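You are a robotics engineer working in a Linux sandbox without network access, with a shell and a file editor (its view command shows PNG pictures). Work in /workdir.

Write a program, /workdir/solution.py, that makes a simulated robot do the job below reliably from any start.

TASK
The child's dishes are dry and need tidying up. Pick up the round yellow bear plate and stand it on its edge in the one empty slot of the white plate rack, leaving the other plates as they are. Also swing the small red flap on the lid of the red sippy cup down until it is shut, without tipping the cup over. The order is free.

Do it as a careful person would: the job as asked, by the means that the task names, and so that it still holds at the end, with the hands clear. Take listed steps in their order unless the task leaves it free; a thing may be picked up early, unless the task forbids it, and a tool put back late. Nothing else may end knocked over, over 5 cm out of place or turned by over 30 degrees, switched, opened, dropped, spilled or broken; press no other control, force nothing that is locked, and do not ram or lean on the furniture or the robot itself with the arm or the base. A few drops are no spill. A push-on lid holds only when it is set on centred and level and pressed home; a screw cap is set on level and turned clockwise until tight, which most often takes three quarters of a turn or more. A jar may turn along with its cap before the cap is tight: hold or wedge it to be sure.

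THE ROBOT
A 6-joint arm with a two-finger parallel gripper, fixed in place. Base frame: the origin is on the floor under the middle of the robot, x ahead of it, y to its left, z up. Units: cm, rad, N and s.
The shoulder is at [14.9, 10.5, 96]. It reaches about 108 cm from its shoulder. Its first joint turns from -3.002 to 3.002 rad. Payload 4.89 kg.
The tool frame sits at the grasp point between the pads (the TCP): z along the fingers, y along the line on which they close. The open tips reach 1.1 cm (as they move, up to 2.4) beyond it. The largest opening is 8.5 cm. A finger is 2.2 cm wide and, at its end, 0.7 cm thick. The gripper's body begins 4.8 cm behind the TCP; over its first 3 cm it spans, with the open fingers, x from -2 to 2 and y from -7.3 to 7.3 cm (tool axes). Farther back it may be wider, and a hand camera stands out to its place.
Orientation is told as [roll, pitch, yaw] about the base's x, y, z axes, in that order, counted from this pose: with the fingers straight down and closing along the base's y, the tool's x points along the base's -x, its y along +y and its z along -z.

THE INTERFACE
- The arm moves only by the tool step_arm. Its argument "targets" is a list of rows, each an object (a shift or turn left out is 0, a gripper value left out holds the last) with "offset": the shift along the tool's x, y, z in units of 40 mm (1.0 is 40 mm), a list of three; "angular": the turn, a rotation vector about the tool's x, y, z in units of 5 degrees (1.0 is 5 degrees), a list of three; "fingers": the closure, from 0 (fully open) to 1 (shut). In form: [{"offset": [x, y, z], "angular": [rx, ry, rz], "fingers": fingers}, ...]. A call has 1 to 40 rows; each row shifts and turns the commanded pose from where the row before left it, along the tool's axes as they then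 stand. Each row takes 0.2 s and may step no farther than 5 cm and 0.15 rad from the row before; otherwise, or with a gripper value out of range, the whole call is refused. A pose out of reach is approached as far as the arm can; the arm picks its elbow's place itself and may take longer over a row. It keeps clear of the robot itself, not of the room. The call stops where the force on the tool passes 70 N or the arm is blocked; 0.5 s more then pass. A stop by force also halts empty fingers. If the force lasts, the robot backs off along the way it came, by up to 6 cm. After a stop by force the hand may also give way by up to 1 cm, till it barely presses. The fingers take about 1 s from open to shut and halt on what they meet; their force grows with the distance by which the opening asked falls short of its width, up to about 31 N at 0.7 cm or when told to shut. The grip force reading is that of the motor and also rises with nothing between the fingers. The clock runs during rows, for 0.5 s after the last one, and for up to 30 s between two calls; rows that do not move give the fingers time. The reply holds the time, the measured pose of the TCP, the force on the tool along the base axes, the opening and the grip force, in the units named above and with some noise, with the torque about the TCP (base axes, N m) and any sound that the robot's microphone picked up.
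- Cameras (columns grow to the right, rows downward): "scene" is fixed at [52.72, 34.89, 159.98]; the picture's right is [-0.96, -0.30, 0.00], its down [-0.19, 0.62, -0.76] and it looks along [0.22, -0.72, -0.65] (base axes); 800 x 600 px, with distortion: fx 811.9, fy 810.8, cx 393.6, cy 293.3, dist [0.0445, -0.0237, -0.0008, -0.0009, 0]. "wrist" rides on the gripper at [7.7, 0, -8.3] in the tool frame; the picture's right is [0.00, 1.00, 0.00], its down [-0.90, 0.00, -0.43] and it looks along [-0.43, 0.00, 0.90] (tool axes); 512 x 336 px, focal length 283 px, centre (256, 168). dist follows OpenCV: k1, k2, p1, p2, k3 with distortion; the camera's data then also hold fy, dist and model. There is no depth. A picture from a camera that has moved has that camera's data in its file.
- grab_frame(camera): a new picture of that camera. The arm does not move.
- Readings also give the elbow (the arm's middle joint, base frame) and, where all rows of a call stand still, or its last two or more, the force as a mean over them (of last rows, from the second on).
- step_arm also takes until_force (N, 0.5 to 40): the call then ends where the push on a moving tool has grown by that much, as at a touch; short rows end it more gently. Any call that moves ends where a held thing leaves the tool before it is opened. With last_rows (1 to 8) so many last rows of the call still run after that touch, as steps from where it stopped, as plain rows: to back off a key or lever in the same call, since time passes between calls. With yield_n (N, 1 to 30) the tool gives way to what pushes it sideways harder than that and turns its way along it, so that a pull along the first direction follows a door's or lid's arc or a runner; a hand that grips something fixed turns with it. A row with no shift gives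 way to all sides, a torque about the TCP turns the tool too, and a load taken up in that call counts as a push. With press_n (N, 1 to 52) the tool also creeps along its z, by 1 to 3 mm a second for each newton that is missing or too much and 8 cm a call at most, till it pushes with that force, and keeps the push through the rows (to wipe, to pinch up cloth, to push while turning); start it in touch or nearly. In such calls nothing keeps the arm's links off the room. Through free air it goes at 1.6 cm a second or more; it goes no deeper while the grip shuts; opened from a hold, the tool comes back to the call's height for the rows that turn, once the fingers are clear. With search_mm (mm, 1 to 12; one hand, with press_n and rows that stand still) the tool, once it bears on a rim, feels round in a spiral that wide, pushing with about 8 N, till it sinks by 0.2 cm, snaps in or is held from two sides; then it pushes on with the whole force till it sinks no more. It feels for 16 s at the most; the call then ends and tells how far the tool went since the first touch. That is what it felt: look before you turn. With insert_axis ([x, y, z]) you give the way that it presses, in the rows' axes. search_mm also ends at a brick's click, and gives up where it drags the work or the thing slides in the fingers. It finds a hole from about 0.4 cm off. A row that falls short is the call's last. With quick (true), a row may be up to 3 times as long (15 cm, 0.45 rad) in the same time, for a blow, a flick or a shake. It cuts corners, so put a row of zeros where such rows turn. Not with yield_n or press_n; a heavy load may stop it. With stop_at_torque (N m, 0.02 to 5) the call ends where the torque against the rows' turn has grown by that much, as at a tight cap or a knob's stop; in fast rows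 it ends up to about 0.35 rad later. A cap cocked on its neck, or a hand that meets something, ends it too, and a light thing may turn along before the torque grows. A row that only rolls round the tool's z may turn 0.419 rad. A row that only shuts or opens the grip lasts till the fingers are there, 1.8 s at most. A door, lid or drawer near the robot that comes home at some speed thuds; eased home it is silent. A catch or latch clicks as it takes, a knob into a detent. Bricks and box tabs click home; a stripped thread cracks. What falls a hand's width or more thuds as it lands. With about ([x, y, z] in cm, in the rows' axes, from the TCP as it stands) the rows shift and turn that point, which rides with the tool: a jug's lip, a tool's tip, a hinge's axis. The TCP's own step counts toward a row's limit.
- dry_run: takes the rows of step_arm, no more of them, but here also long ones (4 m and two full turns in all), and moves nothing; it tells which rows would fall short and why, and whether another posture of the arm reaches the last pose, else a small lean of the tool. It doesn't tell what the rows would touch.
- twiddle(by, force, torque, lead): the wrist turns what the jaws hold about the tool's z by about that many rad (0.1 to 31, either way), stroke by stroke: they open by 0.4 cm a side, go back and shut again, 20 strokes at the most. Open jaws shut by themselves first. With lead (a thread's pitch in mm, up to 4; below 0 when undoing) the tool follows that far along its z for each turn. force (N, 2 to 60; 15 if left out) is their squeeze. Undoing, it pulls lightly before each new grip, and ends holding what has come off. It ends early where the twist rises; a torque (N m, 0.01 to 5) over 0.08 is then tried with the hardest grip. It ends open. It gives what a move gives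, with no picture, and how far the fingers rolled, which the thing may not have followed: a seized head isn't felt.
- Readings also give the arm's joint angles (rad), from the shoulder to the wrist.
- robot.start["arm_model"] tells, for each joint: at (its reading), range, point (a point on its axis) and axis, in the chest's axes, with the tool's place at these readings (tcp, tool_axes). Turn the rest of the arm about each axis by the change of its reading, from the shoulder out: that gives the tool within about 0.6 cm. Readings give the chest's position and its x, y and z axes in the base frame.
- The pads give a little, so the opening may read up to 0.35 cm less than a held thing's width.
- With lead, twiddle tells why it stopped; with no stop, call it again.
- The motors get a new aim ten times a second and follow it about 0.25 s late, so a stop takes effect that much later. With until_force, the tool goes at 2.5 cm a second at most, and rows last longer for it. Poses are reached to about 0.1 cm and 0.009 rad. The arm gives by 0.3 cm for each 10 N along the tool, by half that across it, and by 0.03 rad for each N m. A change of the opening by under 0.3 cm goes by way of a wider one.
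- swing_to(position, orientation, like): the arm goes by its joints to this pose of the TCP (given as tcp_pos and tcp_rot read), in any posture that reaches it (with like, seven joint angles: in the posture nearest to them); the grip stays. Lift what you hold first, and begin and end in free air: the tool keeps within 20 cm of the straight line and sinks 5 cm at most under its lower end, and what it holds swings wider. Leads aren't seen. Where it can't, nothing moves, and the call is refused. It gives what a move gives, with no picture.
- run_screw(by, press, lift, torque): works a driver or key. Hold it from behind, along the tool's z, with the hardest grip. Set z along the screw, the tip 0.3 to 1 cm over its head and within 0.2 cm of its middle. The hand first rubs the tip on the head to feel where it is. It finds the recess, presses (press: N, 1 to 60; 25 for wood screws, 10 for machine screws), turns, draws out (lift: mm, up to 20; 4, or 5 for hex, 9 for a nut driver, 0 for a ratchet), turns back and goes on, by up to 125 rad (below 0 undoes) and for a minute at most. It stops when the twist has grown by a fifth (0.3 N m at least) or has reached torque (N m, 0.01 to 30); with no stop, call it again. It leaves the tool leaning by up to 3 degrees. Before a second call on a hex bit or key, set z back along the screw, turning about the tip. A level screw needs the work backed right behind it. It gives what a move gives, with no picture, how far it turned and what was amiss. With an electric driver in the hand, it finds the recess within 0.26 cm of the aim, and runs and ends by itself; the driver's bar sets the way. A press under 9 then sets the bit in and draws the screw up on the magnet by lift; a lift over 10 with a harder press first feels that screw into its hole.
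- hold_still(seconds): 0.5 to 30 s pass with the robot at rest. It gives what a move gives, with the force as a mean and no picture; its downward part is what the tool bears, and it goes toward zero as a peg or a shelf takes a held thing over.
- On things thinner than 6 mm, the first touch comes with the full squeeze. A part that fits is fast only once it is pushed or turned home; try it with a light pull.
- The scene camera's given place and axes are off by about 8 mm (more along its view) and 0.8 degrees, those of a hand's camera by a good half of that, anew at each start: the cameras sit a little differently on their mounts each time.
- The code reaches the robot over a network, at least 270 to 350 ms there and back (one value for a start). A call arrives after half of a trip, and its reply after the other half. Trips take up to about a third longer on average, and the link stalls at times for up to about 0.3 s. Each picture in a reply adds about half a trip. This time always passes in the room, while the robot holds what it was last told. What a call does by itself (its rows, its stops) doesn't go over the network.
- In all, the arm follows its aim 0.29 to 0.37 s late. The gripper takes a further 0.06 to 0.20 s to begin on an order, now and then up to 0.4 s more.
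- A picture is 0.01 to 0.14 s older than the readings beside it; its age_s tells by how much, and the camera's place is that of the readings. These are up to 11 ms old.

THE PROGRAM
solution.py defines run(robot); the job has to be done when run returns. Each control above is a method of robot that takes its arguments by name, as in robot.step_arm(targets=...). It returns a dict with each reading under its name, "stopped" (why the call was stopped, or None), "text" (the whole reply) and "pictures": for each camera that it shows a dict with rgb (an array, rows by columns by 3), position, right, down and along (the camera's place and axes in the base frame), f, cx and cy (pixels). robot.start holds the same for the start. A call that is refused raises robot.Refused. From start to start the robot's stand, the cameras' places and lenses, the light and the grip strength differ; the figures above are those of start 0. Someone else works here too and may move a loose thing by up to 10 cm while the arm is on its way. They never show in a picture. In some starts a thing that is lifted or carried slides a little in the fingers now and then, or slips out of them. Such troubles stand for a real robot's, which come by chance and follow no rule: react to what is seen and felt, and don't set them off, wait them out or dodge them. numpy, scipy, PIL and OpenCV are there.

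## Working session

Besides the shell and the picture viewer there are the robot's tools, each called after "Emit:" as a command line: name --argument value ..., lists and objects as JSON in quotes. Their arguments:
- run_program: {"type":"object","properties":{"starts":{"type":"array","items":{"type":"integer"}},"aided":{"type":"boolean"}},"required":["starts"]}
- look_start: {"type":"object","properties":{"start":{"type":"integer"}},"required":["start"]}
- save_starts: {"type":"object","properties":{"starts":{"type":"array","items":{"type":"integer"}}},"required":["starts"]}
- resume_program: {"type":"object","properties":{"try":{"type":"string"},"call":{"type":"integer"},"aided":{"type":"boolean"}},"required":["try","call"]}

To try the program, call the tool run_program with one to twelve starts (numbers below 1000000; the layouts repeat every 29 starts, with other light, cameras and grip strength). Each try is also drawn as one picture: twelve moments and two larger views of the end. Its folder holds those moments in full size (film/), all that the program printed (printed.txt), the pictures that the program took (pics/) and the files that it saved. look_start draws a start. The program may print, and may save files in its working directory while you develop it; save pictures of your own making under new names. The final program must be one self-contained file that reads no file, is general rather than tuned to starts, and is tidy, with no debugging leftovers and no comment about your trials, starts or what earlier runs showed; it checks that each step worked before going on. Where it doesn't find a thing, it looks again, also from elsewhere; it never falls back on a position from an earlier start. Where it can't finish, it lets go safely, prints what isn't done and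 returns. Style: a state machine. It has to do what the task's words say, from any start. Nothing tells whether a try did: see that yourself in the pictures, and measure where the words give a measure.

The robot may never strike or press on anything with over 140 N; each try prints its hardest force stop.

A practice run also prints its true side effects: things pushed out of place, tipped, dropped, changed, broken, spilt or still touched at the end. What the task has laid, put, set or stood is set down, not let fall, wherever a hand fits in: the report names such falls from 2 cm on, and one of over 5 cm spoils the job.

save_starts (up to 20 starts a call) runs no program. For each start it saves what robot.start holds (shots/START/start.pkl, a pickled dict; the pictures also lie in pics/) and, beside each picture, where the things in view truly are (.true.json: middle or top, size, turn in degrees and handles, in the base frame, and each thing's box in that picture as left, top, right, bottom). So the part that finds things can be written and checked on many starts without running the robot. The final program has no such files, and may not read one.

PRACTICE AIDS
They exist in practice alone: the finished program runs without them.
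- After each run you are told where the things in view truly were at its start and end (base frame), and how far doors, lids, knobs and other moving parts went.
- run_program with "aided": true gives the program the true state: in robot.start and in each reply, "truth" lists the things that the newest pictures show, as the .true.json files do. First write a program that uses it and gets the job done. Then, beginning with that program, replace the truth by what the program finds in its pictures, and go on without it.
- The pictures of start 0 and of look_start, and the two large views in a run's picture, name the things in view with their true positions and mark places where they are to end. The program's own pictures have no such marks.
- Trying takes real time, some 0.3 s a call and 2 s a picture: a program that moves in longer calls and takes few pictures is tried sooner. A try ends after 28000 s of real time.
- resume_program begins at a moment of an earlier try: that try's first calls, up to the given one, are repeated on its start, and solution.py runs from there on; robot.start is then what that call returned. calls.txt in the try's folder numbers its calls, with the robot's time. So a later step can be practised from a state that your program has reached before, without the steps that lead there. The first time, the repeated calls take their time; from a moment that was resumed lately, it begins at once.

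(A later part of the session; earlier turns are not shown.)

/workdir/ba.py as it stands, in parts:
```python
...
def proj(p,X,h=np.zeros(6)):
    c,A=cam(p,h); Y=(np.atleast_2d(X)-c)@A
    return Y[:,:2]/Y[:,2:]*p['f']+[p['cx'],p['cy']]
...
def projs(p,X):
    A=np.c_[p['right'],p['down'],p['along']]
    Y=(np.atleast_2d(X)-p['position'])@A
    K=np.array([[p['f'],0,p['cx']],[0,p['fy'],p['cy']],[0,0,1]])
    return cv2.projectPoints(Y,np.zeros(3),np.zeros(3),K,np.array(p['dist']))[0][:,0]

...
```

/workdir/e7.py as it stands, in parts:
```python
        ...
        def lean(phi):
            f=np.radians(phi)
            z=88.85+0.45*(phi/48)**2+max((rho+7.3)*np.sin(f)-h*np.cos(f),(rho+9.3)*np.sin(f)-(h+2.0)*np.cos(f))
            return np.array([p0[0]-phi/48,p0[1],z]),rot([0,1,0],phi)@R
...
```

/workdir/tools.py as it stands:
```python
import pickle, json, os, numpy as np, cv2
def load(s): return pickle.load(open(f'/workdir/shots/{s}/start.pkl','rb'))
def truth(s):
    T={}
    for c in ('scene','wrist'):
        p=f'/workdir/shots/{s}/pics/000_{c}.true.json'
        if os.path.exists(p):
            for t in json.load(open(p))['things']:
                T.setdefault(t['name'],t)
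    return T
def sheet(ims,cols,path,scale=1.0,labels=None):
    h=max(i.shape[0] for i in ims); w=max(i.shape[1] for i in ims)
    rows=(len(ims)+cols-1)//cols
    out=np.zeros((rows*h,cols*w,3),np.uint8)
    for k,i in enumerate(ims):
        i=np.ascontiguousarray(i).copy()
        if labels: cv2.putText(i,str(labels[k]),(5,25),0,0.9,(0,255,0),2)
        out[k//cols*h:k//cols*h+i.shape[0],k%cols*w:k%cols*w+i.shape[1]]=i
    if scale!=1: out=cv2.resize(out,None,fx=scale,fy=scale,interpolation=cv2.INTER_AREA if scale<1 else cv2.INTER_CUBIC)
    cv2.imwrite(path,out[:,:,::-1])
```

```bash
cd /workdir && cat runs/010_start12/moves.txt | cut -c1-170 | sed -n '10,70p'; for s in 8 9 10 11 13 14 15 16 17; do echo "== $s"; grep "TRUTH.*yellow" runs/010_start$s/moves.txt | awk '{printf "%s:",$2; for(i=NF-3;i<=NF;i++) printf " %s",$i; printf " | "}' | sed 's/rel//g; s/  */ /g'; echo; grep -E "^(seat|down|lean|slide) " runs/010_start$s/moves.txt | cut -c1-150 | grep stopped | awk '{printf "%s %s %s %s %s| ",$1,$2,$3,$4,$5}'; echo; done
```

```text
p1 [ 73.21 -14.1  112.91] F [0.4, 0.9, 0.1] T [-0.01, 0.02, 0.02] w 8.53 0.0 t 21.1  
pre [ 71.82 -16.13 107.38] F [0.0, 0.1, -0.9] T [-0.01, 0.01, 0.0] w 3.13 0.0 t 23.4  
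pre3 [ 76.93 -16.15  94.19] F [0.1, -0.4, 0.1] T [0.01, 0.0, -0.02] w 3.13 0.1 t 30.5  
low [ 76.81 -16.04  92.5 ] F [-0.3, 0.9, 0.1] T [-0.01, 0.03, 0.04] w 3.13 0.0 t 33.1  
touch [ 76.86 -15.97  91.99] F [-0.2, -1.3, 0.6] T [0.01, -0.03, 0.02] w 3.13 0.1 t 35.4 stopped in row 7: the force on the tool changed by as much as was aske 
tip z 89.34851135429285
slide [ 81.09 -16.    92.16] F [-1.5, 0.4, -1.3] T [0.03, 0.01, 0.02] w 3.15 1.3 t 38.2  
   feel slid [-1.3, 0.33, -1.1] [0.01, 0.02, 0.02] 3.15
x [ 81.17 -16.01  92.16] err [ 0.05 -0.01  0.05] F [-0.2, 1.2, -1.3] T [0.0, 0.02, -0.02] w 3.15 0.9 t 40.8  
close [ 80.66 -15.96  91.55] F [0.3, -1.7, 0.8] T [0.0, 0.01, 0.01] w 1.83 0.0 t 42.7  
close [ 80.23 -16.04  91.13] F [1.8, 0.0, 3.4] T [0.01, -0.07, -0.05] w 0.66 0.1 t 44.6  
grip 0.4 38.0 [3.1, -0.5, 3.1] [0.11, -0.07, -0.05] [80.32, -16.03, 91.21] None
   feel shut [4.15, -0.01, 3.16] [0.13, -0.09, -0.07] 0.4
   TRUTH shut yellow bear plate [ 89.9 -16.1  89.9] -90.0 0 None rel [ 0.1  -5.43  8.  ]
tilt16 [ 79.68 -15.83  95.46] err [-0.21  0.17 -0.23] F [1.8, 0.2, -2.1] T [-0.01, -0.08, 0.0] w 0.4 37.7 t 50.7  
   feel tilt [0.62, 0.46, -1.61] [0.05, -0.02, 0.02] 0.4
tilt32 [ 79.61 -16.08  99.87] err [ 0.06 -0.08  0.07] F [0.4, 0.5, -2.6] T [0.01, 0.14, -0.02] w 0.4 37.8 t 54.7  
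   feel tilt [0.56, -0.23, -2.67] [0.01, 0.1, 0.0] 0.4
tilt48 [ 79.23 -16.1  103.25] err [ 0.01 -0.1  -0.08] F [0.2, -0.7, -3.3] T [-0.04, 0.12, -0.03] w 0.4 38.0 t 58.7  
   feel tilt [0.0, -0.18, -2.82] [-0.02, 0.13, -0.04] 0.4
   TRUTH tilted yellow bear plate [ 84.7 -16.2  95.2] -90.0 48 None rel [ 0.07 -5.45  8.07]
lift [ 78.73 -16.14 107.33] err [ 0.   -0.04  0.08] F [-0.3, 0.1, -3.9] T [-0.02, 0.19, 0.01] w 0.4 37.3 t 62.8  
   TRUTH lifted yellow bear plate [ 84.1 -16.2  99.3] -90.0 48 None rel [ 0.03 -5.37  8.03]
high [ 72.   -11.94 121.52] err [0.   0.06 0.02] F [0.5, -0.4, -3.8] T [0.0, 0.19, 0.0] w 0.4 37.8 t 67.5  
   TRUTH high yellow bear plate [ 77.4 -12.  113.4] -90.0 49 None rel [ 0.11 -5.43  8.1 ]
roll [ 72.   -12.05 121.51] err [ 0.   -0.05  0.01] F [0.1, 0.2, -3.2] T [0.0, 0.12, -0.02] w 0.4 37.9 t 76.5  
   TRUTH rolled yellow bear plate [ 74.1 -12.  111.2] 91.0 90 None rel [ 0.08 -5.36  9.06]
over [ 73.41 -36.02 125.  ] err [0.01 0.03 0.  ] F [0.0, -0.3, -2.5] T [-0.01, 0.11, 0.0] w 0.4 37.9 t 81.3  
   TRUTH over yellow bear plate [ 75.5 -36.  114.2] 90.0 88 None rel [ 0.05 -5.69  9.41]
down [ 73.29 -36.14 116.01] F [0.4, -0.1, -3.1] T [-0.04, 0.08, 0.0] w 0.4 37.9 t 87.0  
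seat [ 73.34 -36.02 109.63] F [1.2, -0.8, -1.8] T [0.0, 0.02, 0.01] w 0.4 38.2 t 92.2 stopped in row 19: the force on the tool changed by as much as was ask 
   feel seat [0.09, -0.14, -3.37] [-0.03, 0.07, 0.03] 0.4
lean [ 74.06 -35.94 109.6 ] F [-0.3, -0.3, -3.6] T [0.02, 0.04, -0.02] w 0.4 38.4 t 95.9 stopped in row 5: the force on the tool changed by as much as was aske 
grip 1.68 0.0 [0.5, 0.1, 0.3] [0.0, -0.01, -0.04] [74.06, -35.96, 109.59] None
back [ 69.72 -36.09 115.08] F [-0.8, 0.1, 1.1] T [-0.02, 0.01, 0.01] w 1.68 0.0 t 100.0  
grip 8.48 0.0 [0.3, 0.3, 1.1] [-0.02, -0.02, 0.01] [69.73, -36.09, 115.08] None
c2 [ 60.4  -31.01 110.66] F [-0.3, -0.1, 0.3] T [0.0, -0.03, -0.03] w 8.48 0.2 t 103.8  
c1 [ 63.02 -36.08 113.28] F [-0.7, 0.6, 0.6] T [-0.01, 0.01, -0.01] w 8.48 0.1 t 108.1  
k1 [ 72.09  -7.33 113.61] F [0.1, -0.3, 0.0] T [0.0, 0.0, -0.01] w 0.0 32.9 t 111.7  
   TRUTH k1 yellow bear plate [ 74.8 -35.9  98.7] 90.0 81 None rel [ -2.52 -31.73   5.73]
k2 [ 72.38   0.45 109.84] F [0.1, -0.1, 0.1] T [0.04, -0.01, 0.03] w 0.0 32.9 t 114.3  
above [ 79.23  -2.53 108.08] F [-0.7, -0.3, -0.4] T [0.04, 0.04, 0.01] w 0.0 32.8 t 116.4  
behind [ 79.46  -2.33 103.13] F [0.8, 0.0, 0.3] T [-0.01, 0.0, 0.04] w 0.0 32.8 t 120.1  
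push [ 74.88  -2.77 102.93] F [-0.3, -0.4, 0.8] T [0.02, 0.02, -0.01] w 0.0 32.6 t 123.2  
press [ 74.71  -2.76 101.95] F [0.0, -0.2, 0.9] T [0.03, -0.02, 0.0] w 0.0 30.9 t 125.6 stopped in row 8: the force on the tool changed by as much as was aske thud
above [ 78.1   -2.58 108.27] F [-0.5, -0.3, 0.0] T [0.05, 0.0, -0.02] w 0.0 33.1 t 127.0  
   TRUTH f3 sippy cup flap [75.2 -2.8 99.3] None None -0.0 rel 
f2 [ 72.3    0.4  109.69] F [-1.1, -0.5, 0.5] T [-0.01, 0.0, 0.0] w 0.0 33.0 t 129.1  
== 8
ov: [-15.9 5.84 40.57] | shut: [ 0.08 -5.39 7.85] | tilted: 0.04 -5.31 7.9 ] | lifted: [ 0.08 -5.33 7.97] | high: 0.05 -5.31 7.9 ] | rolled: [ 0.1 -5.46 7.88] | over: [ 0.14 -5.4 7.89] | k1: [ -2.83 -31.77 5.47] | 
slide [ 72.22 -11.08 91.98]| seat [ 68.49 -31.14 108.46]| lean [ 69.7 -31.07 108.36]| 
== 9
ov: [-20.78 1.12 41.79] | shut: [-0.05 -5.39 7.94] | tilted: [-0.06 -5.41 8. ] | lifted: [-0.06 -5.3 8.1 ] | high: [-0.06 -5.34 8.05] | rolled: [-0.04 -5.42 8.19] | k1: [ -3.03 -31.7 5.44] | 
seat [ 73.49 -36.12 109.14]| lean [ 73.87 -36.11 109.12]| 
== 10
ov: [-25.51 5.93 42.48] | shut: [-0.03 -5.4 8.02] | tilted: [ 0.01 -5.41 8.11] | lifted: [ 0.04 -5.39 8.06] | high: [ 0.02 -5.37 8.11] | rolled: [-0.05 -5.41 8.11] | over: [ 0.06 -5.4 8.05] | k1: [ -3. -31.58 5.49] | 
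seat [ 78.5 -31.14 109.01]| lean [ 79.03 -31.06 109.01]| 
== 11
ov: [-15.85 6.08 40.84] | shut: [-0.11 -5.37 7.95] | tilted: [-0.08 -5.38 8.02] | lifted: [-0.02 -5.4 8.1 ] | high: [-0.04 -5.35 8.09] | rolled: [-0.07 -5.37 8.04] | over: [-0.04 -5.36 8.02] | k1: [ -2.75 -31.85 5.51] | 
seat [ 68.37 -31.01 108.54]| lean [ 69.54 -30.96 108.57]| 
== 13
ov: [-25.43 6. 42.38] | shut: [ 0.03 -5.36 7.93] | tilted: [ 0.09 -5.33 8.04] | lifted: [ 0.03 -5.35 8.05] | high: [ 0.1 -5.28 8.04] | rolled: [ 0.04 -5.44 7.99] | k1: [ -2.92 -31.76 5.35] | 
seat [ 78.47 -31.03 108.46]| lean [ 79.2 -31.02 108.5| 
== 14
ov: [-15.7 6.15 40.71] | shut: [-0.03 -5.42 8.11] | tilted: [-0.07 -5.44 8.12] | lifted: [-0.05 -5.37 8.15] | high: [ 0.01 -5.37 8.16] | rolled: [-0.1 -5.39 8.1 ] | over: [-0.04 -5.37 8.15] | k1: [ -2.94 -31.88 5.55] | 
seat [ 68.41 -31.17 108.67]| lean [ 69.55 -31.16 108.68]| 
== 15
ov: [-20.6 0.97 41.86] | shut: [-0.04 -5.47 7.93] | tilted: [-0.02 -5.28 7.94] | lifted: [ 0.05 -5.32 7.99] | high: [ 0.04 -5.36 7.96] | rolled: [-0.05 -5.47 7.96] | k1: [ -2.82 -31.75 5.57] | 
seat [ 73.39 -36.02 108.48]| lean [ 74.62 -36.06 108.53]| 
== 16
ov: [-25.72 6.17 42.37] | shut: [ 0.09 -5.45 7.89] | tilted: 0.1 -5.33 8. ] | lifted: [ 0.12 -5.36 8.01] | high: [ 0.11 -5.34 7.97] | rolled: [ 0.14 -5.33 7.94] | over: [ 0.14 -5.38 7.95] | k1: [ -2.95 -31.75 5.45] | 
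seat [ 78.44 -31.11 108.43]| lean [ 79.57 -31.01 108.41]| 
== 17
ov: [-15.95 5.87 40.74] | shut: [-0.02 -5.44 8.11] | tilted: [ 0. -5.45 8.17] | lifted: [-0.02 -5.38 8.2 ] | high: [-0.03 -5.33 8.18] | rolled: [-0.01 -5.42 8.91] | over: [-0.08 -5.46 8.84] | k1: [ -2.75 -31.95 5.51] | 
seat [ 68.36 -31.02 109.2| lean [ 68.94 -31.06 109.27]| 
```

```bash
cd /workdir && cat > data.py <<'E'
import pickle, glob, numpy as np
RUNS=['009_start1','009_start3','009_start7']+['010_start%d'%s for s in range(8,18)]
OLD=['008_start%d'%s for s in (2,4,5,6)]
_c={}
def log(run):
    if run not in _c: _c[run]=pickle.load(open(f'/workdir/runs/{run}/log.pkl','rb'))
    return _c[run]
def get(run,tag,cam='wrist'):
    "picture, truth dict, last reading"
    last=None
    for t,r in log(run):
        if 'tcp_pos' in r: last=r
        if t==tag and cam in r.get('pictures',{}):
            return r['pictures'][cam],{x['name']:x for x in r.get('truth',[])},last
    return None,None,None
def shift(run):
    s=int(run.split('start')[1])%29
    return np.array([[0,0,0],[5,5,0],[-5,5,0]][s%3],float)
E
cat > tmp/s3.py <<'E'
import sys; sys.path.insert(0,'/workdir')
from tools import *; from data import *
ims=[];lab=[]
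for run in ['010_start12','010_start10','010_start15']:
    for tag in ('p1','p2','p3','lifted','over','half','seat','c1'):
        ims.append(get(run,tag)[0]['rgb']); lab.append(run[9:]+tag)
sheet(ims,4,'tmp/c.png',0.9,lab)
E
python tmp/s3.py
```

```text
(no output)
```

View /workdir/tmp/c.png

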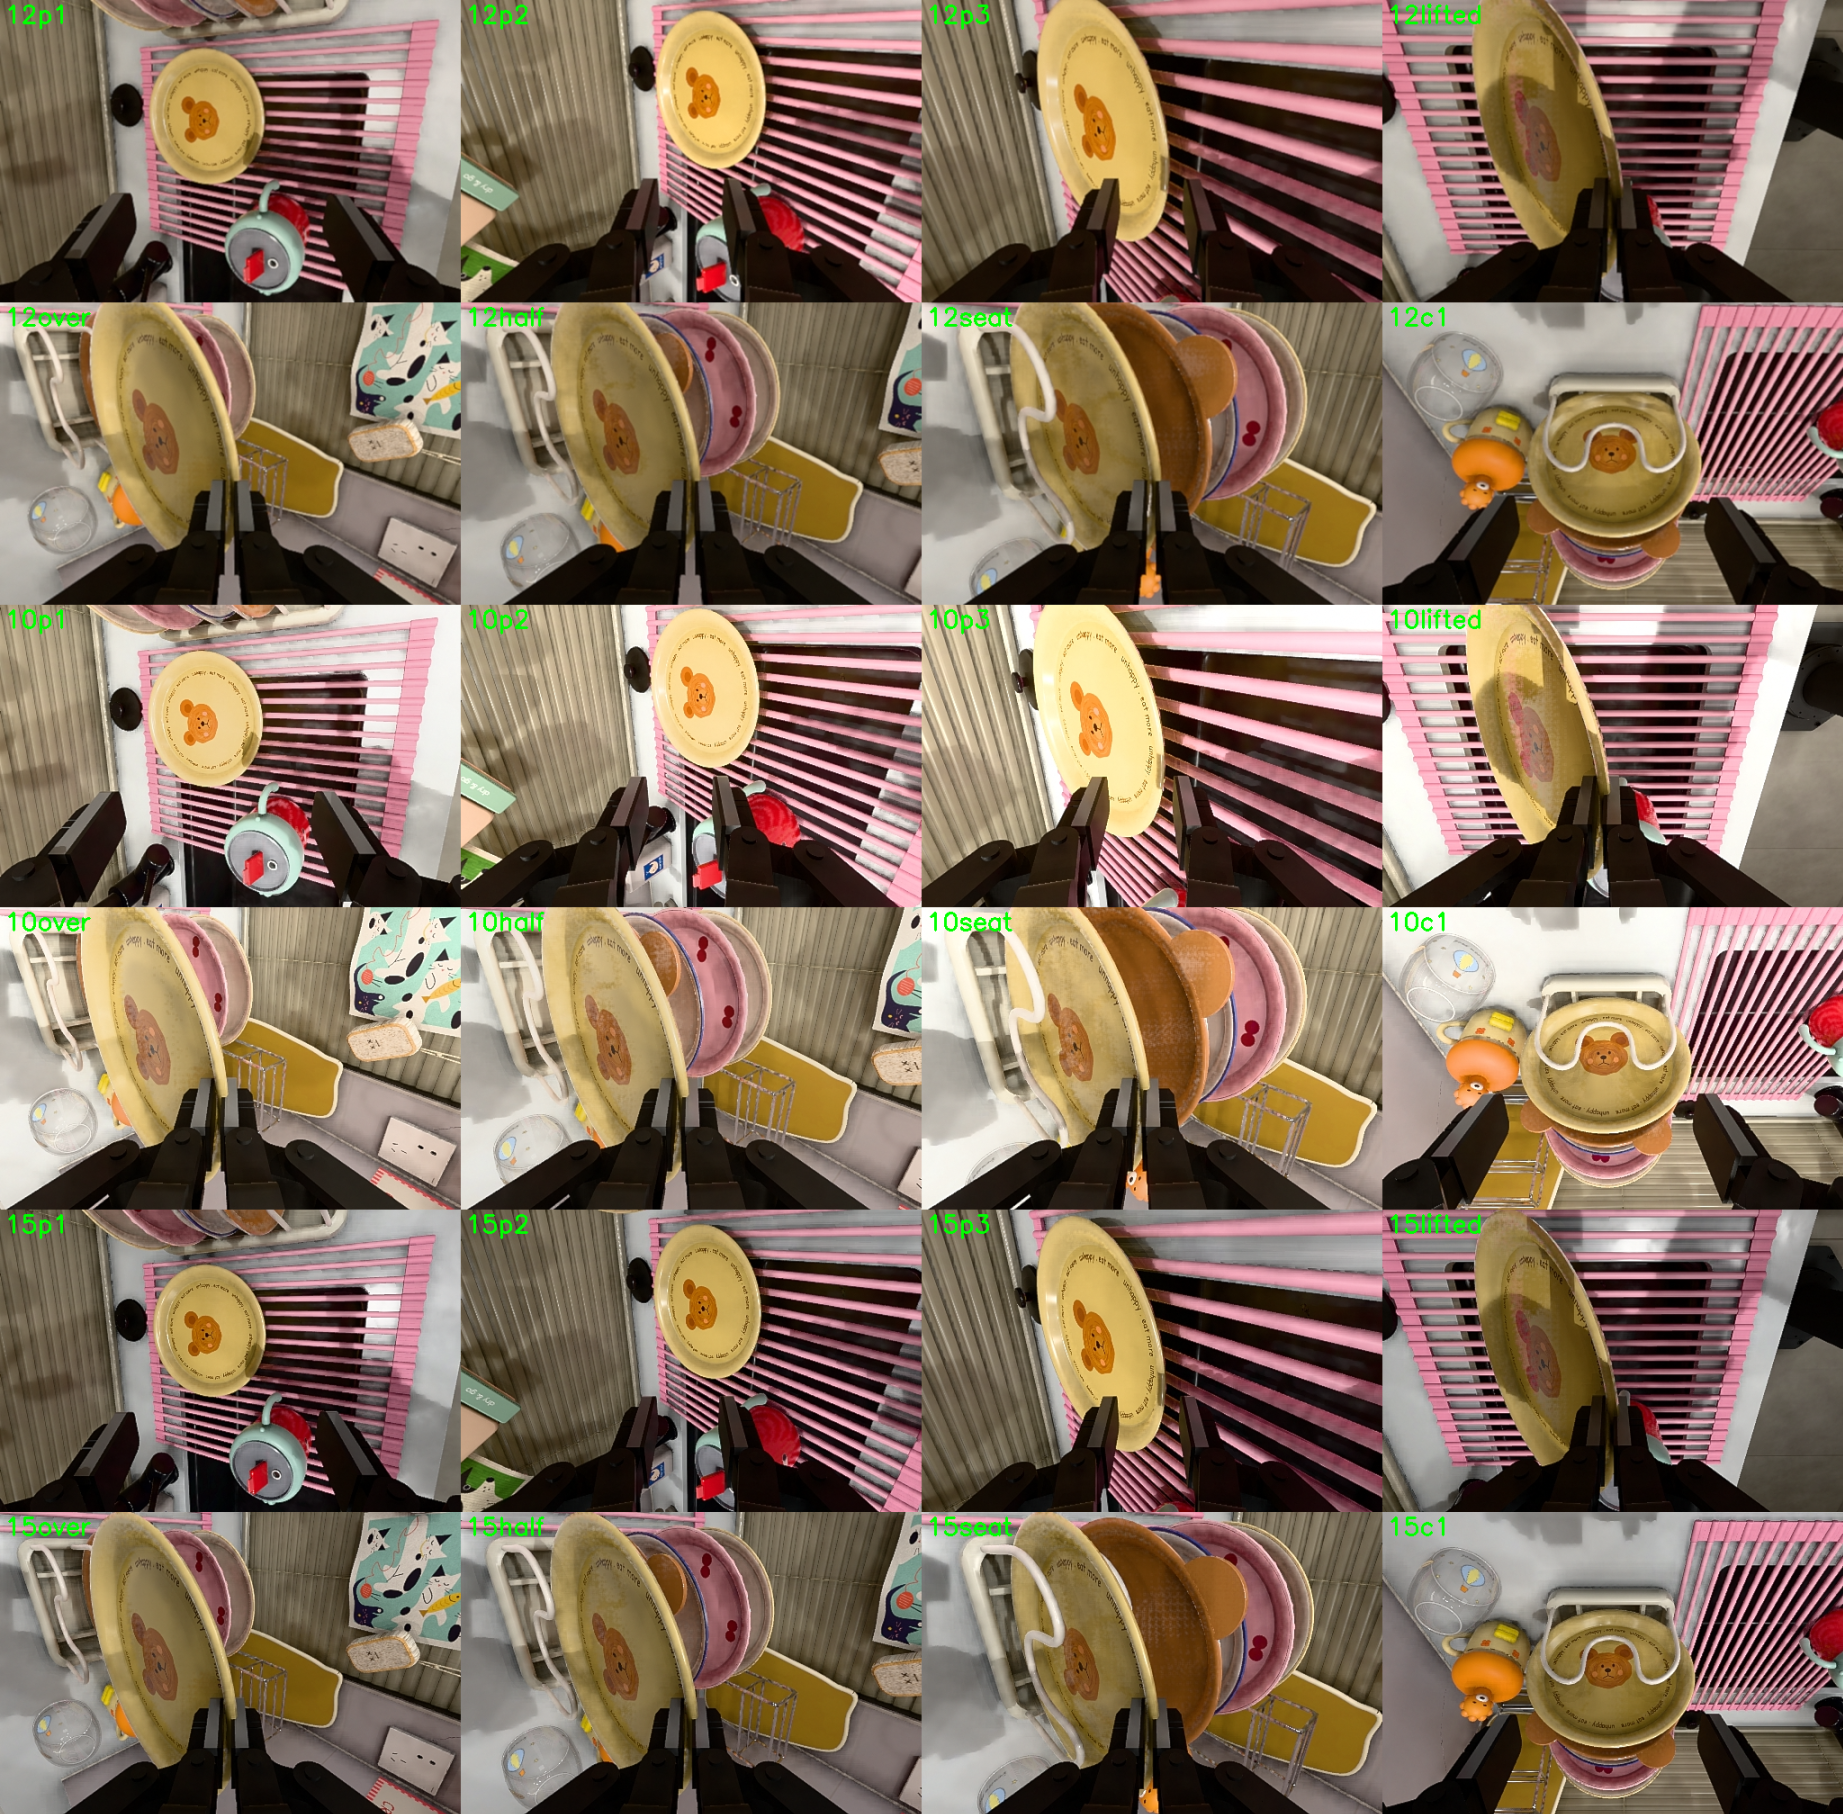

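```bash
cd /workdir && cat > tmp/s4.py <<'E'
import sys; sys.path.insert(0,'/workdir')
from ba import *; from data import *
def balance(rgb):
    im=cv2.GaussianBlur(rgb.astype(np.float32),(0,0),0.7)
    px=im[::3,::3].reshape(-1,3); g=np.ones(3,np.float32)
    for lim in (0.25,0.15,0.1):
        q=px*g; hi=q.max(1); ok=(px.max(1)<250)&(hi>90)&(hi-q.min(1)<lim*hi)
        if ok.sum()<200: break
        m=px[ok].mean(0); g=m.mean()/m
    return im*g,g
def hsv(v):
    return cv2.cvtColor(np.float32(v).reshape(-1,1,3)/255,cv2.COLOR_RGB2HSV)[:,0]
def ring(c,r,a0=0,a1=360,n=40):
    t=np.radians(np.linspace(a0,a1,n)); return np.array(c)+np.c_[r*np.cos(t),r*np.sin(t),0*t]
out={}
for run in RUNS+OLD:
    d=shift(run)
    for tag,cam_ in (('ov','scene'),('ov','wrist'),('p2','wrist'),('k2','wrist'),('r1','wrist'),('c1','wrist')):
        p,T,_=get(run,tag,cam_)
        if p is None: continue
        im,g=balance(p['rgb'])
        S={}
        if tag in('ov','p2'):
            S['plate']=ring((89,-16,89.3)+d,5.6); S['rim']=ring((89,-16,90.6)+d,8.6); S['bear']=ring((89,-16,89.3)+d,1.8)
        if tag in('ov','k2'):
            S['mint']=ring((76.8,-2.6,98.2)+d,3.95); S['flap']=np.array([[76.6,-2.6,100.3]])+d; S['disc']=ring((76.8,-2.6,98.5)+d,2.7)
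        if tag=='r1': S['brown']=np.array([[79.5,-36+y,103] for y in(-3,0,3)])+d
        if tag=='c1': S['racked']=np.array([[75.5,-36+y,103] for y in(-3,-2,2,3)])+d
        for k,X in S.items():
            uv=(projs(p,X) if cam_=='scene' else proj(p,X)).round().astype(int)
            ok=(uv>=0).all(1)&(uv[:,0]<im.shape[1])&(uv[:,1]<im.shape[0]); uv=uv[ok]
            v=np.median(im[uv[:,1],uv[:,0]],0); out.setdefault((k,tag,cam_),[]).append(hsv(v)[0])
        out.setdefault(('gain',tag,cam_),[]).append(g)
for k in sorted(out):
    v=np.array(out[k]); 
    if k[0]=='flap': v[:,0]=(v[:,0]+180)%360-180
    print(k,np.round(v.min(0),2),np.round(np.median(v,0),2),np.round(v.max(0),2))
E
python tmp/s4.py
```

```text
('bear', 'ov', 'scene') [30.23  0.35  0.67] [33.35  0.82  0.88] [43.01  0.94  0.96]
('bear', 'ov', 'wrist') [29.65  0.69  0.62] [33.47  0.85  0.9 ] [35.98  0.97  0.95]
('bear', 'p2', 'wrist') [30.94  0.67  0.68] [34.1   0.83  0.87] [38.73  0.98  0.93]
('brown', 'r1', 'wrist') [21.7   0.47  0.45] [25.43  0.56  0.6 ] [29.26  0.76  0.7 ]
('disc', 'k2', 'wrist') [2.1209e+02 4.0000e-02 4.3000e-01] [2.4216e+02 4.0000e-02 7.0000e-01] [3.0324e+02 9.0000e-02 8.5000e-01]
('disc', 'ov', 'scene') [5.079e+01 4.000e-02 5.300e-01] [2.18e+02 8.00e-02 7.50e-01] [3.2417e+02 3.0000e-01 9.4000e-01]
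('disc', 'ov', 'wrist') [2.1444e+02 4.0000e-02 4.7000e-01] [2.2932e+02 8.0000e-02 7.8000e-01] [3.1045e+02 1.1000e-01 9.4000e-01]
('flap', 'k2', 'wrist') [-5.43  0.62  0.61] [-3.99  0.85  0.85] [-1.99  0.92  0.96]
('flap', 'ov', 'scene') [-1.4174e+02  4.0000e-02  3.1000e-01] [-7.89  0.58  0.7 ] [-2.17  0.89  0.94]
('flap', 'ov', 'wrist') [-6.3   0.47  0.67] [-4.4   0.8   0.93] [-2.63  1.    0.98]
('gain', 'c1', 'wrist') [0.93 1.   0.96] [0.97 1.01 1.02] [1.02 1.02 1.07]
('gain', 'k2', 'wrist') [0.94 1.   0.95] [0.97 1.02 1.01] [1.03 1.03 1.06]
('gain', 'ov', 'scene') [0.92 0.99 0.99] [0.98 1.01 1.01] [1.01 1.03 1.08]
('gain', 'ov', 'wrist') [0.93 1.   0.98] [0.97 1.01 1.02] [1.01 1.02 1.07]
('gain', 'p2', 'wrist') [0.9  0.98 1.01] [0.94 1.   1.07] [0.99 1.03 1.15]
('gain', 'r1', 'wrist') [0.93 1.   0.96] [0.97 1.01 1.03] [1.03 1.02 1.07]
('mint', 'k2', 'wrist') [1.2753e+02 3.0000e-02 5.1000e-01] [1.6644e+02 1.2000e-01 8.1000e-01] [2.2484e+02 1.8000e-01 1.0100e+00]
('mint', 'ov', 'scene') [6.23e+01 4.00e-02 4.90e-01] [2.0288e+02 8.0000e-02 7.3000e-01] [3.3936e+02 2.8000e-01 1.0100e+00]
('mint', 'ov', 'wrist') [1.5844e+02 5.0000e-02 5.8000e-01] [1.683e+02 1.400e-01 8.800e-01] [3.0209e+02 1.7000e-01 1.0600e+00]
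('plate', 'ov', 'scene') [42.51  0.3   0.8 ] [44.52  0.41  0.92] [77.51  0.53  1.02]
('plate', 'ov', 'wrist') [43.52  0.28  0.73] [44.47  0.39  0.95] [68.5   0.54  1.  ]
('plate', 'p2', 'wrist') [43.59  0.2   0.78] [46.96  0.34  0.92] [74.34  0.55  0.96]
('racked', 'c1', 'wrist') [43.22  0.48  0.51] [44.23  0.52  0.67] [45.44  0.62  0.77]
('rim', 'ov', 'scene') [34.    0.24  0.61] [42.55  0.4   0.89] [81.01  0.47  1.02]
('rim', 'ov', 'wrist') [38.7   0.27  0.73] [43.72  0.37  0.93] [67.    0.46  0.99]
('rim', 'p2', 'wrist') [43.43  0.15  0.76] [47.06  0.29  0.92] [82.36  0.45  0.95]
```

```bash
cd /workdir && cat > tmp/s3.py <<'E'
import sys; sys.path.insert(0,'/workdir')
from ba import *; from data import *
ims=[];lab=[]
for run in ['010_start12','010_start10','009_start1','010_start14']:
    for tag in ('ov','k1','k2','k3','f3','f2'):
        p=get(run,tag)[0]; uv=proj(p,np.array([76.8,-2.6,98.5])+shift(run))[0]
        s=1.5 if tag!='ov' else 3
        M=np.array([[s,0,140-s*uv[0]],[0,s,140-s*uv[1]]])
        ims.append(cv2.warpAffine(p['rgb'],M,(280,280),flags=cv2.INTER_CUBIC)); lab.append(run[9:]+tag)
sheet(ims,6,'tmp/c.png',1,lab)
E
python tmp/s3.py
```

```text
(no output)
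```

View /workdir/tmp/c.png

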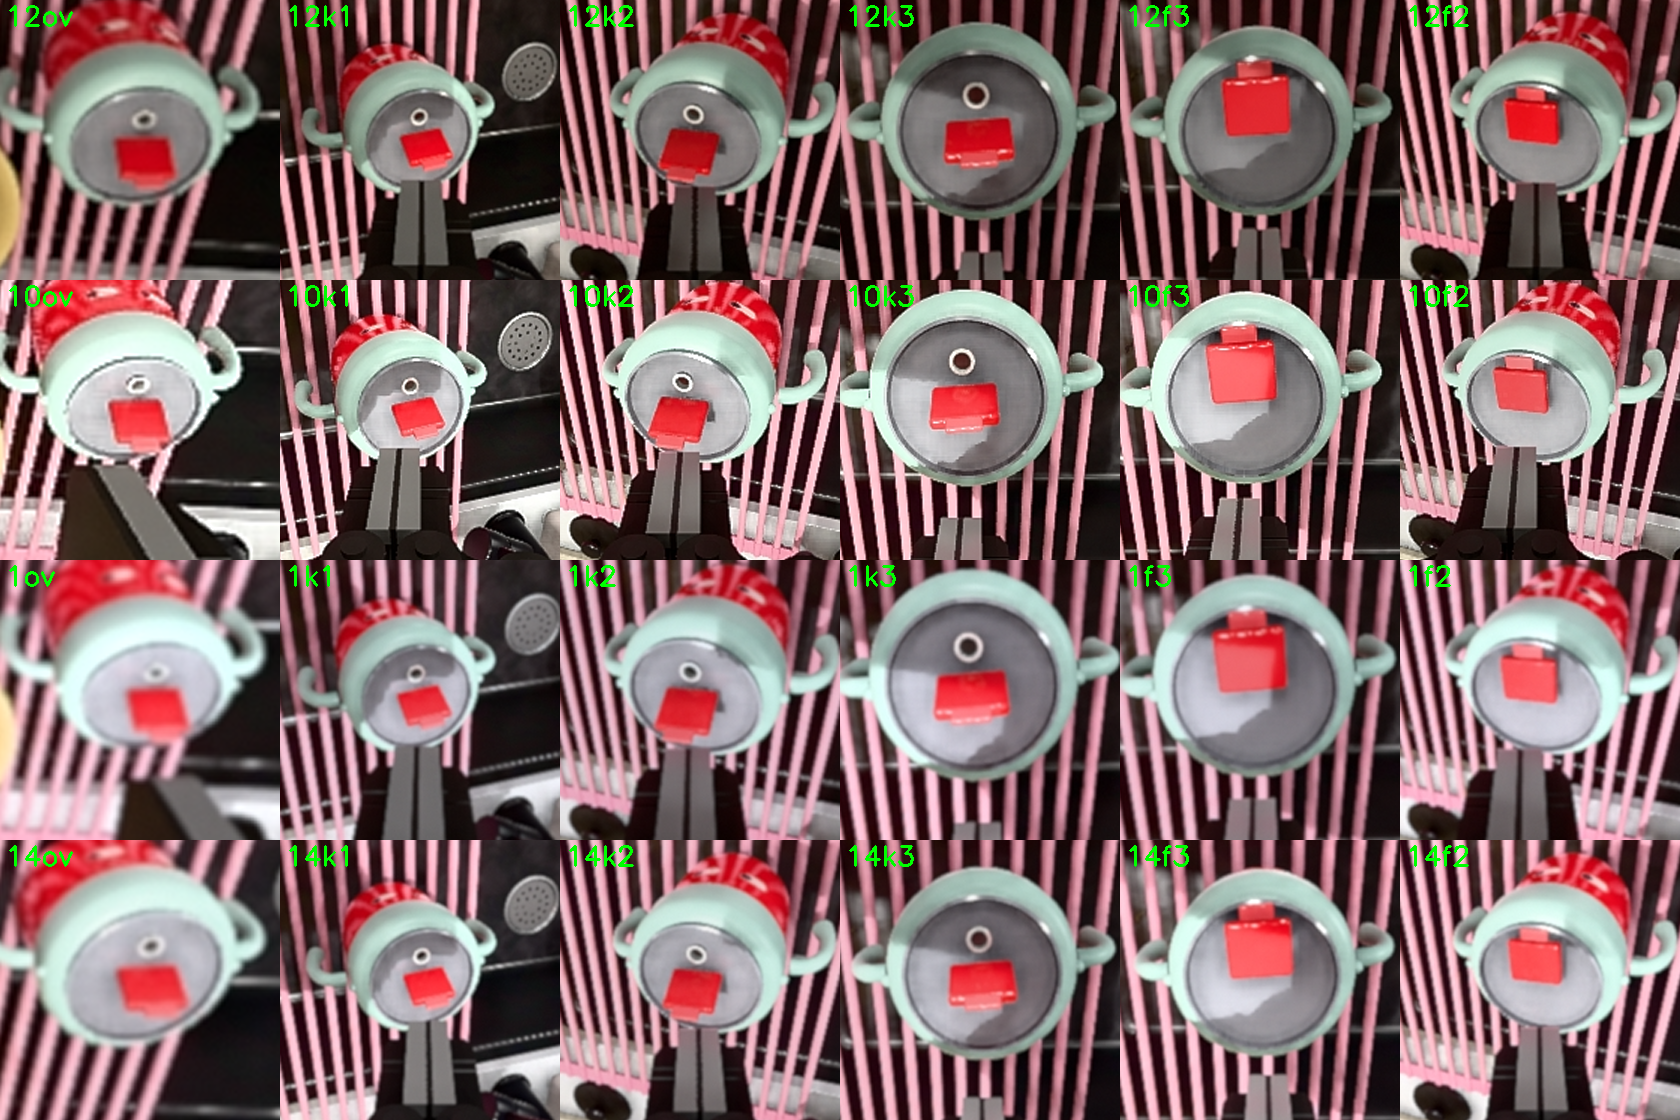

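```bash
cd /workdir && python - <<'E'
from tools import *
import collections
c=collections.Counter()
for s in range(40):
    st=load(s)
    for k,p in st['pictures'].items(): c[(k,p.get('model'),'dist' in p,tuple(sorted(p)))]+=1
for k,v in c.items(): print(k,v)
print(np.array([load(s)['pictures']['scene']['dist'] for s in range(40)]).min(0),np.array([load(s)['pictures']['scene']['dist'] for s in range(40)]).max(0))
E
mkdir -p src && cat > src/a_base.py <<'E'
"""Stand the yellow bear plate in the rack's empty slot and shut the sippy cup's flap.

Lengths are in cm, forces in N, and angles in degrees unless a name says otherwise.
"""
from dataclasses import dataclass, replace

import cv2
import numpy as np
from scipy.interpolate import CubicSpline
from scipy.ndimage import gaussian_filter1d, map_coordinates
from scipy.optimize import least_squares, minimize
from scipy.spatial.transform import Rotation

X, Y, Z = np.eye(3)

# The plate: a flat floor with a straight wall that rises to the rim.
PLATE_RADIUS = 9.43
PLATE_FOOT_RADIUS = 7.3
PLATE_DEPTH = 2.1
PLATE_WALL_SLOPE = 42.0

# The rack: M-shaped wires; half of one as (sideways, height over the counter).
WIRE_SHAPE = [(0, 8.4), (1.2, 8.6), (2.1, 9.2), (2.65, 10.2), (2.85, 11.5), (2.9, 13), (3.2, 14.3),
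              (4.3, 14.85), (5.2, 14.5), (6.2, 13.7), (7.0, 12.4), (7.4, 11), (7.5, 9)]
WIRE_PITCH = 4.3
WIRE_WIDTH = 0.55

# The cup, from the middle of the grey disc on its lid.
CUP_HEIGHT = 9.9
LID_DISC_RADIUS = 3.35
LID_RING_RADIUS = 3.9


# ---------------------------------------------------------------- geometry

def unit(vector):
    return np.asarray(vector, float) / np.linalg.norm(vector)


def turn(axis, degrees):
    return Rotation.from_rotvec(unit(axis) * np.radians(degrees)).as_matrix()


def heading(degrees):
    return turn(Z, degrees) @ X


def bearing(vector):
    return np.degrees(np.arctan2(vector[1], vector[0]))


def angle_between(a, b):
    return np.degrees(np.arccos(np.clip(unit(a) @ unit(b), -1, 1)))


def plane_axes(normal):
    first = unit(np.cross(normal, np.eye(3)[np.argmin(np.abs(normal))]))
    return first, np.cross(normal, first)


def circle(centre, normal, radius, count):
    first, second = plane_axes(normal)
    angles = np.linspace(0, 2 * np.pi, count, endpoint=False)[:, None]
    return centre + radius * (np.cos(angles) * first + np.sin(angles) * second)


# ---------------------------------------------------------------- pictures

def white_balanced(rgb):
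    """Make the bright greys neutral, leaving overexposed pixels as they are."""
    pixels = rgb[::3, ::3].reshape(-1, 3)
    gain = np.ones(3, np.float32)
    for tolerance in (0.2, 0.12, 0.08):
        scaled = pixels * gain
        top = scaled.max(1)
        grey = (pixels.max(1) < 248) & (top > 110) & (top - scaled.min(1) < tolerance * top)
        if grey.sum() > 200:
            mean = pixels[grey].mean(0)
            gain = mean.mean() / mean
    headroom = np.clip((255 - rgb.max(2, keepdims=True)) / 12, 0, 1)
    return rgb * (1 + headroom * (gain - 1))


class View:
    """A picture as maps of colour, with its camera.

    `mount` is the camera's error on its mount: a shift and a rotation vector in its own axes.
    """

    def __init__(self, picture, mount=np.zeros(6)):
        self.mount = mount
        self.given_origin = np.array(picture['position'], float)
        axes = np.column_stack([picture['right'], picture['down'], picture['along']])
        self.given_axes = Rotation.from_matrix(axes).as_matrix()
        self.focal = np.array([picture['f'], picture.get('fy', picture['f'])])
        self.centre = np.array([picture['cx'], picture['cy']])
        rgb = np.float32(picture['rgb'])
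        if picture.get('dist') is not None:
            lens = np.vstack([np.column_stack([np.diag(self.focal), self.centre]), Z])
            rgb = cv2.undistort(rgb, lens, np.array(picture['dist'], float))
        rgb = cv2.GaussianBlur(white_balanced(rgb), (0, 0), 0.7)
        red, green, blue = cv2.split(rgb)
        self.size = np.array(red.shape[::-1])
        self.light = rgb.max(2) + 15
        self.yellow = (green - blue - 0.75 * np.maximum(red - green, 0)) / self.light
        self.orange = np.minimum(red - green, green - blue) / self.light
        self.red = (red - green - np.abs(green - blue)) / self.light
        self.mint = (green - red) / self.light
        self.warm = np.clip(np.minimum(red - blue, 3 * (green - blue)) / self.light, 0, 0.5)

    def pose(self, mount=None):
        mount = self.mount if mount is None else mount
        return (self.given_origin + self.given_axes @ mount[:3],
                self.given_axes @ Rotation.from_rotvec(mount[3:]).as_matrix())

    def project(self, points, mount=None):
        origin, axes = self.pose(mount)
        local = (points - origin) @ axes
        return local[..., :2] / np.maximum(local[..., 2:], 1e-3) * self.focal + self.centre

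    def pixels_per_cm(self, points):
        origin, axes = self.pose()
        return self.focal[0] / np.maximum((points - origin) @ axes[:, 2], 1e-3)

    def at_depth(self, pixel, depth):
        origin, axes = self.pose()
        return origin + np.multiply.outer(depth, axes @ np.append((pixel - self.centre) / self.focal, 1))

    def at_height(self, pixel, height):
        origin = self.pose()[0]
        ray = self.at_depth(pixel, 1.0) - origin
        return origin + np.multiply.outer((height - origin[2]) / min(ray[2], -1e-3), ray)

    def shows(self, pixels):
        return np.all((pixels >= 0) & (pixels <= self.size - 1), axis=-1)


def sample(image, pixels):
    return map_coordinates(image, [pixels[..., 1], pixels[..., 0]], order=1, cval=0.0)


def blobs(mask, min_area):
    """Each patch of a mask, as its middle and the mask of its pixels."""
    count, labels, stats, middles = cv2.connectedComponentsWithStats(np.uint8(mask))
    return [(middles[i], labels == i) for i in range(1, count) if stats[i, cv2.CC_STAT_AREA] >= min_area]


def fit_curve(views, curve, detect, start, prior, reaches, fit_mount=False):
    """Move a model curve onto the lines that the pictures show.

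    curve(values) gives the curve's points, detect(view, points, lines) scores each pixel on the
    lines that cross the curve, prior holds how far each value may be off, and reaches how far
    to search in each round. Returns the values, the mount and the share of the curve seen.
    """
    count = len(start)
    values = np.r_[start, views[0].mount] if fit_mount else np.array(start, float)
    expected = np.r_[start, np.zeros(6)][:len(values)]
    spread = np.r_[prior, [0.35] * 3, [0.008] * 3][:len(values)]

    def drawn(view, values):
        return view.project(curve(values[:count]), values[count:] if fit_mount else None)

    def misses(values):
        return np.concatenate([np.sum((drawn(view, values)[seen] - found) * across, axis=1)
                               for view, seen, found, across in matches])

    for reach in reaches:
        matches = []
        for view in views:
            points, pixels = curve(values[:count]), drawn(view, values)
            along = np.gradient(pixels, axis=0)
            across = along[:, ::-1] * [1, -1] / (np.linalg.norm(along, axis=1, keepdims=True) + 1e-9)
            span = np.clip(reach * np.median(view.pixels_per_cm(points)), 2.0, 60.0)
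            steps = np.arange(-np.ceil(span) - 10, np.ceil(span) + 10.1, 0.5)
            score = detect(view, points, pixels[:, None] + steps[:, None] * across[:, None])
            score = np.where(np.abs(steps) <= span, score * (1 - 0.5 * (steps / span) ** 2), 0)
            best = score.argmax(1)
            seen = (score.max(1) > 0) & view.shows(pixels)
            matches.append((view, seen, (pixels + steps[best, None] * across)[seen], across[seen]))
        if sum(match[1].sum() for match in matches) < 12:
            return values[:count], views[0].mount, 0.0

        def cost(values):
            miss = misses(values) / max(1.0, span / 6)
            return np.r_[np.sign(miss) * np.sqrt(np.log1p(miss ** 2)), 1.5 * (values - expected) / spread]

        values = least_squares(cost, values, x_scale=spread, max_nfev=15).x
    share = np.sum(np.abs(misses(values)) < 1.5) / (len(views) * len(points))
    return values[:count], values[count:] if fit_mount else views[0].mount, share
E
cat > src/b_plate.py <<'E'


# ---------------------------------------------------------------- seeing the plate

@dataclass
class Plate:
    centre: np.ndarray  # of the rim's circle
    normal: np.ndarray  # out of the plate's face
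    share: float = 0.0  # of the rim that was seen


def rim_edge(view, points, lines):
    """Score where yellow ends, going outward."""
    middle = view.project(points.mean(0))
    outward = np.sign(np.sum((lines[:, -1] - lines[:, 0]) * (lines[:, 0] + lines[:, -1] - 2 * middle), axis=1))
    yellow = sample(view.yellow, lines)
    before, after = np.roll(yellow, 7, axis=1), np.roll(yellow, -7, axis=1)
    inner = np.where(outward[:, None] > 0, before, after)
    outer = np.where(outward[:, None] > 0, after, before)
    light = sample(view.light, lines)
    fall = -outward[:, None] * gaussian_filter1d(np.maximum(yellow, 0) * light, 2, axis=1, order=1)
    is_edge = (inner > 0.05) & (outer < 0.6 * inner) & view.shows(lines)
    return np.where(is_edge, np.maximum(fall, 0), 0)


def fit_plate(views, guess, reach=1.5, lean=0.3):
    """Refine a guess of the plate; `lean` (rad) is how far its normal may be off."""
    first, second = plane_axes(guess.normal)
    rim = circle(np.zeros(3), guess.normal, PLATE_RADIUS, 120)

    def tipped(values):
        return Rotation.from_rotvec(values[3] * first + values[4] * second).as_matrix()

    values, _, share = fit_curve(views, lambda v: v[:3] + rim @ tipped(v).T, rim_edge,
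                                 np.r_[guess.centre, 0, 0], [3 * reach] * 3 + [lean] * 2,
                                 [reach, reach / 2, 0.4, 0.25])
    return Plate(values[:3], tipped(values) @ guess.normal, share)


def find_plate(view, level=True):
    """Find an orange bear with a round yellow rim about it, lying level or at any lean."""
    normals = [Z]
    if not level:
        normals += [turn(Z, way) @ turn(Y, lean) @ Z for lean in range(15, 91, 15) for way in range(0, 360, 15)]
    yellow = np.clip(view.yellow, 0, 0.12)
    found = []
    for middle, patch in blobs(cv2.morphologyEx(np.uint8(view.orange > 0.17), cv2.MORPH_CLOSE, np.ones((5, 5))), 60):
        radius = np.sqrt(patch.sum() / np.pi)
        gap = cv2.distanceTransform(np.uint8(~patch), cv2.DIST_L2, 3)
        around = (gap > 0.3 * radius) & (gap < 0.7 * radius)
        if np.mean((view.yellow[around] > 0.05) & (view.orange[around] < 0.17)) < 0.6:
            continue
        bears = view.at_depth(middle, view.focal[0] / radius * np.geomspace(1.5, 4.5, 45))
        guesses = []
        for normal in normals:
            if normal @ unit(view.pose()[0] - bears[0]) < 0.2:
                continue
            centres = bears + 0.8 * PLATE_DEPTH * normal
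            inside, outside = (sample(yellow, view.project(centres[:, None] + circle(0, normal, PLATE_RADIUS + step, 40)))
                               for step in (-1.0, 1.0))
            contrast = (inside - outside).mean(1)
            guesses.append((contrast.max(), Plate(centres[contrast.argmax()], normal)))
        guesses.sort(key=lambda guess: -guess[0])
        found += [fit_plate([view], guess, 2.0, 0.01 if level else 0.3) for _, guess in guesses[:3]]
    return max((plate for plate in found if plate.share > 0.5), key=lambda plate: plate.share, default=None)
E
cat > tv.py <<'E'
import time,sys
exec(open('/workdir/src/a_base.py').read()); exec(open('/workdir/src/b_plate.py').read())
import os
for f in ('c_rack','d_cup'):
    if os.path.exists(f'/workdir/src/{f}.py'): exec(open(f'/workdir/src/{f}.py').read())
from tools import load,truth,sheet
from data import *
np.set_printoptions(precision=2,suppress=True,linewidth=170)
def draw(p,view,pts,col=(0,0,255),im=None):
    im=np.ascontiguousarray(p['rgb']).copy() if im is None else im
    for u in view.project(pts): 
        if view.shows(u): im[int(round(u[1])),int(round(u[0]))]=col
    return im
E
cat > tmp/t1.py <<'E'
exec(open('/workdir/tv.py').read())
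E_=[]
for s in range(40):
    t=time.time(); v=View(load(s)['pictures']['scene']); p=find_plate(v)
    c=np.array([89,-16,90.9])+shift('start%d'%s)
    if p is None: print(s,'none'); continue
    E_.append(np.r_[p.centre-c,p.share,time.time()-t])
    if np.linalg.norm(p.centre-c)>3 or p.share<0.7: print(s,E_[-1])
E_=np.array(E_); print(E_.mean(0),E_.std(0),abs(E_).max(0))
for tag in ('ov','p1','p2','p3'):
    E_=[]
    for run in RUNS+OLD:
        t=time.time(); v=View(get(run,tag)[0]); p=find_plate(v); c=np.array([89,-16,90.9])+shift(run)
        if p is None: print(run,tag,'none'); continue
        E_.append(np.r_[p.centre-c,p.share,time.time()-t])
    E_=np.array(E_); print(tag,E_.mean(0),E_.std(0),abs(E_).max(0),E_[:,3].min())
E
python tmp/t1.py
```

```text
('scene', 'radial', True, ('age_s', 'along', 'cx', 'cy', 'dist', 'down', 'f', 'fy', 'model', 'position', 'rgb', 'right')) 40
('wrist', None, False, ('age_s', 'along', 'cx', 'cy', 'down', 'f', 'position', 'rgb', 'right')) 40
[ 0.0445 -0.0237 -0.0008 -0.0009  0.    ] [ 0.0445 -0.0237 -0.0008 -0.0009  0.    ]
11 [-0.46  0.78  2.94  0.88  0.28]
12 [-229.09 -215.4  -186.2     0.62    0.37]
21 [4.76 3.43 0.71 1.   0.19]
22 [-11.62   0.3   -0.85   0.89   0.23]
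23 [ 8.31 -0.38 -3.74  0.86  0.34]
24 [-5.11  5.28 -0.23  0.8   0.29]
27 [ 4.92  3.84 -1.25  1.    0.54]
28 [-8.22  0.88 -0.78  1.    0.5 ]
32 none
37 [0.83 2.03 2.15 0.98 0.34]
39 none
[-6.33 -5.23 -4.9   0.9   0.35] [36.75 34.59 29.83  0.09  0.1 ] [229.09 215.4  186.2    1.     0.56]
ov [-0.32 -0.19 -0.24  1.    0.16] [0.47 0.32 0.42 0.   0.07] [1.3  0.96 1.04 1.   0.36] 0.9916666666666667
p1 [-0.15 -0.19  0.11  0.97  0.11] [0.32 0.33 0.56 0.01 0.04] [0.72 1.01 1.09 0.98 0.18] 0.95
p2 [-0.26 -0.23  0.07  0.99  0.16] [0.36 0.38 0.45 0.02 0.11] [0.92 1.01 0.78 1.   0.47] 0.9166666666666666
p3 [-0.14 -0.19 -0.05  0.78  0.21] [0.34 0.34 0.45 0.08 0.1 ] [0.8  0.97 0.81 0.89 0.48] 0.6166666666666667
```

```bash
cd /workdir && python - <<'E'
s=open('data.py').read()
s=s.replace("""    return np.array([[0,0,0],[5,5,0],[-5,5,0]][s%3],float)""","""    k={21:1,22:2,23:1,24:2,25:1,26:2,27:1,28:2}.get(s,s%3)
    return np.array([[0,0,0],[5,5,0],[-5,5,0]][k],float)""")
open('data.py','w').write(s)
E
cat > tmp/t2.py <<'E'
exec(open('/workdir/tv.py').read())
ims=[]
for s in (12,32,39):
    p=load(s)['pictures']['scene']; v=View(p); c=np.array([89,-16,90.9])+shift('start%d'%s)
    uv=v.project(c); M=np.array([[1.5,0,200-1.5*uv[0]],[0,1.5,150-1.5*uv[1]]])
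    g=lambda m:np.uint8(np.clip(m,0,1)*255)
    for im in (p['rgb'],np.dstack([g(v.orange>0.17),g(v.yellow*5),g(v.red*2)])):
        ims.append(cv2.warpAffine(im,M,(400,300)))
sheet(ims,2,'tmp/c.png')
E
python tmp/t2.py
```

```text
(no output)
```

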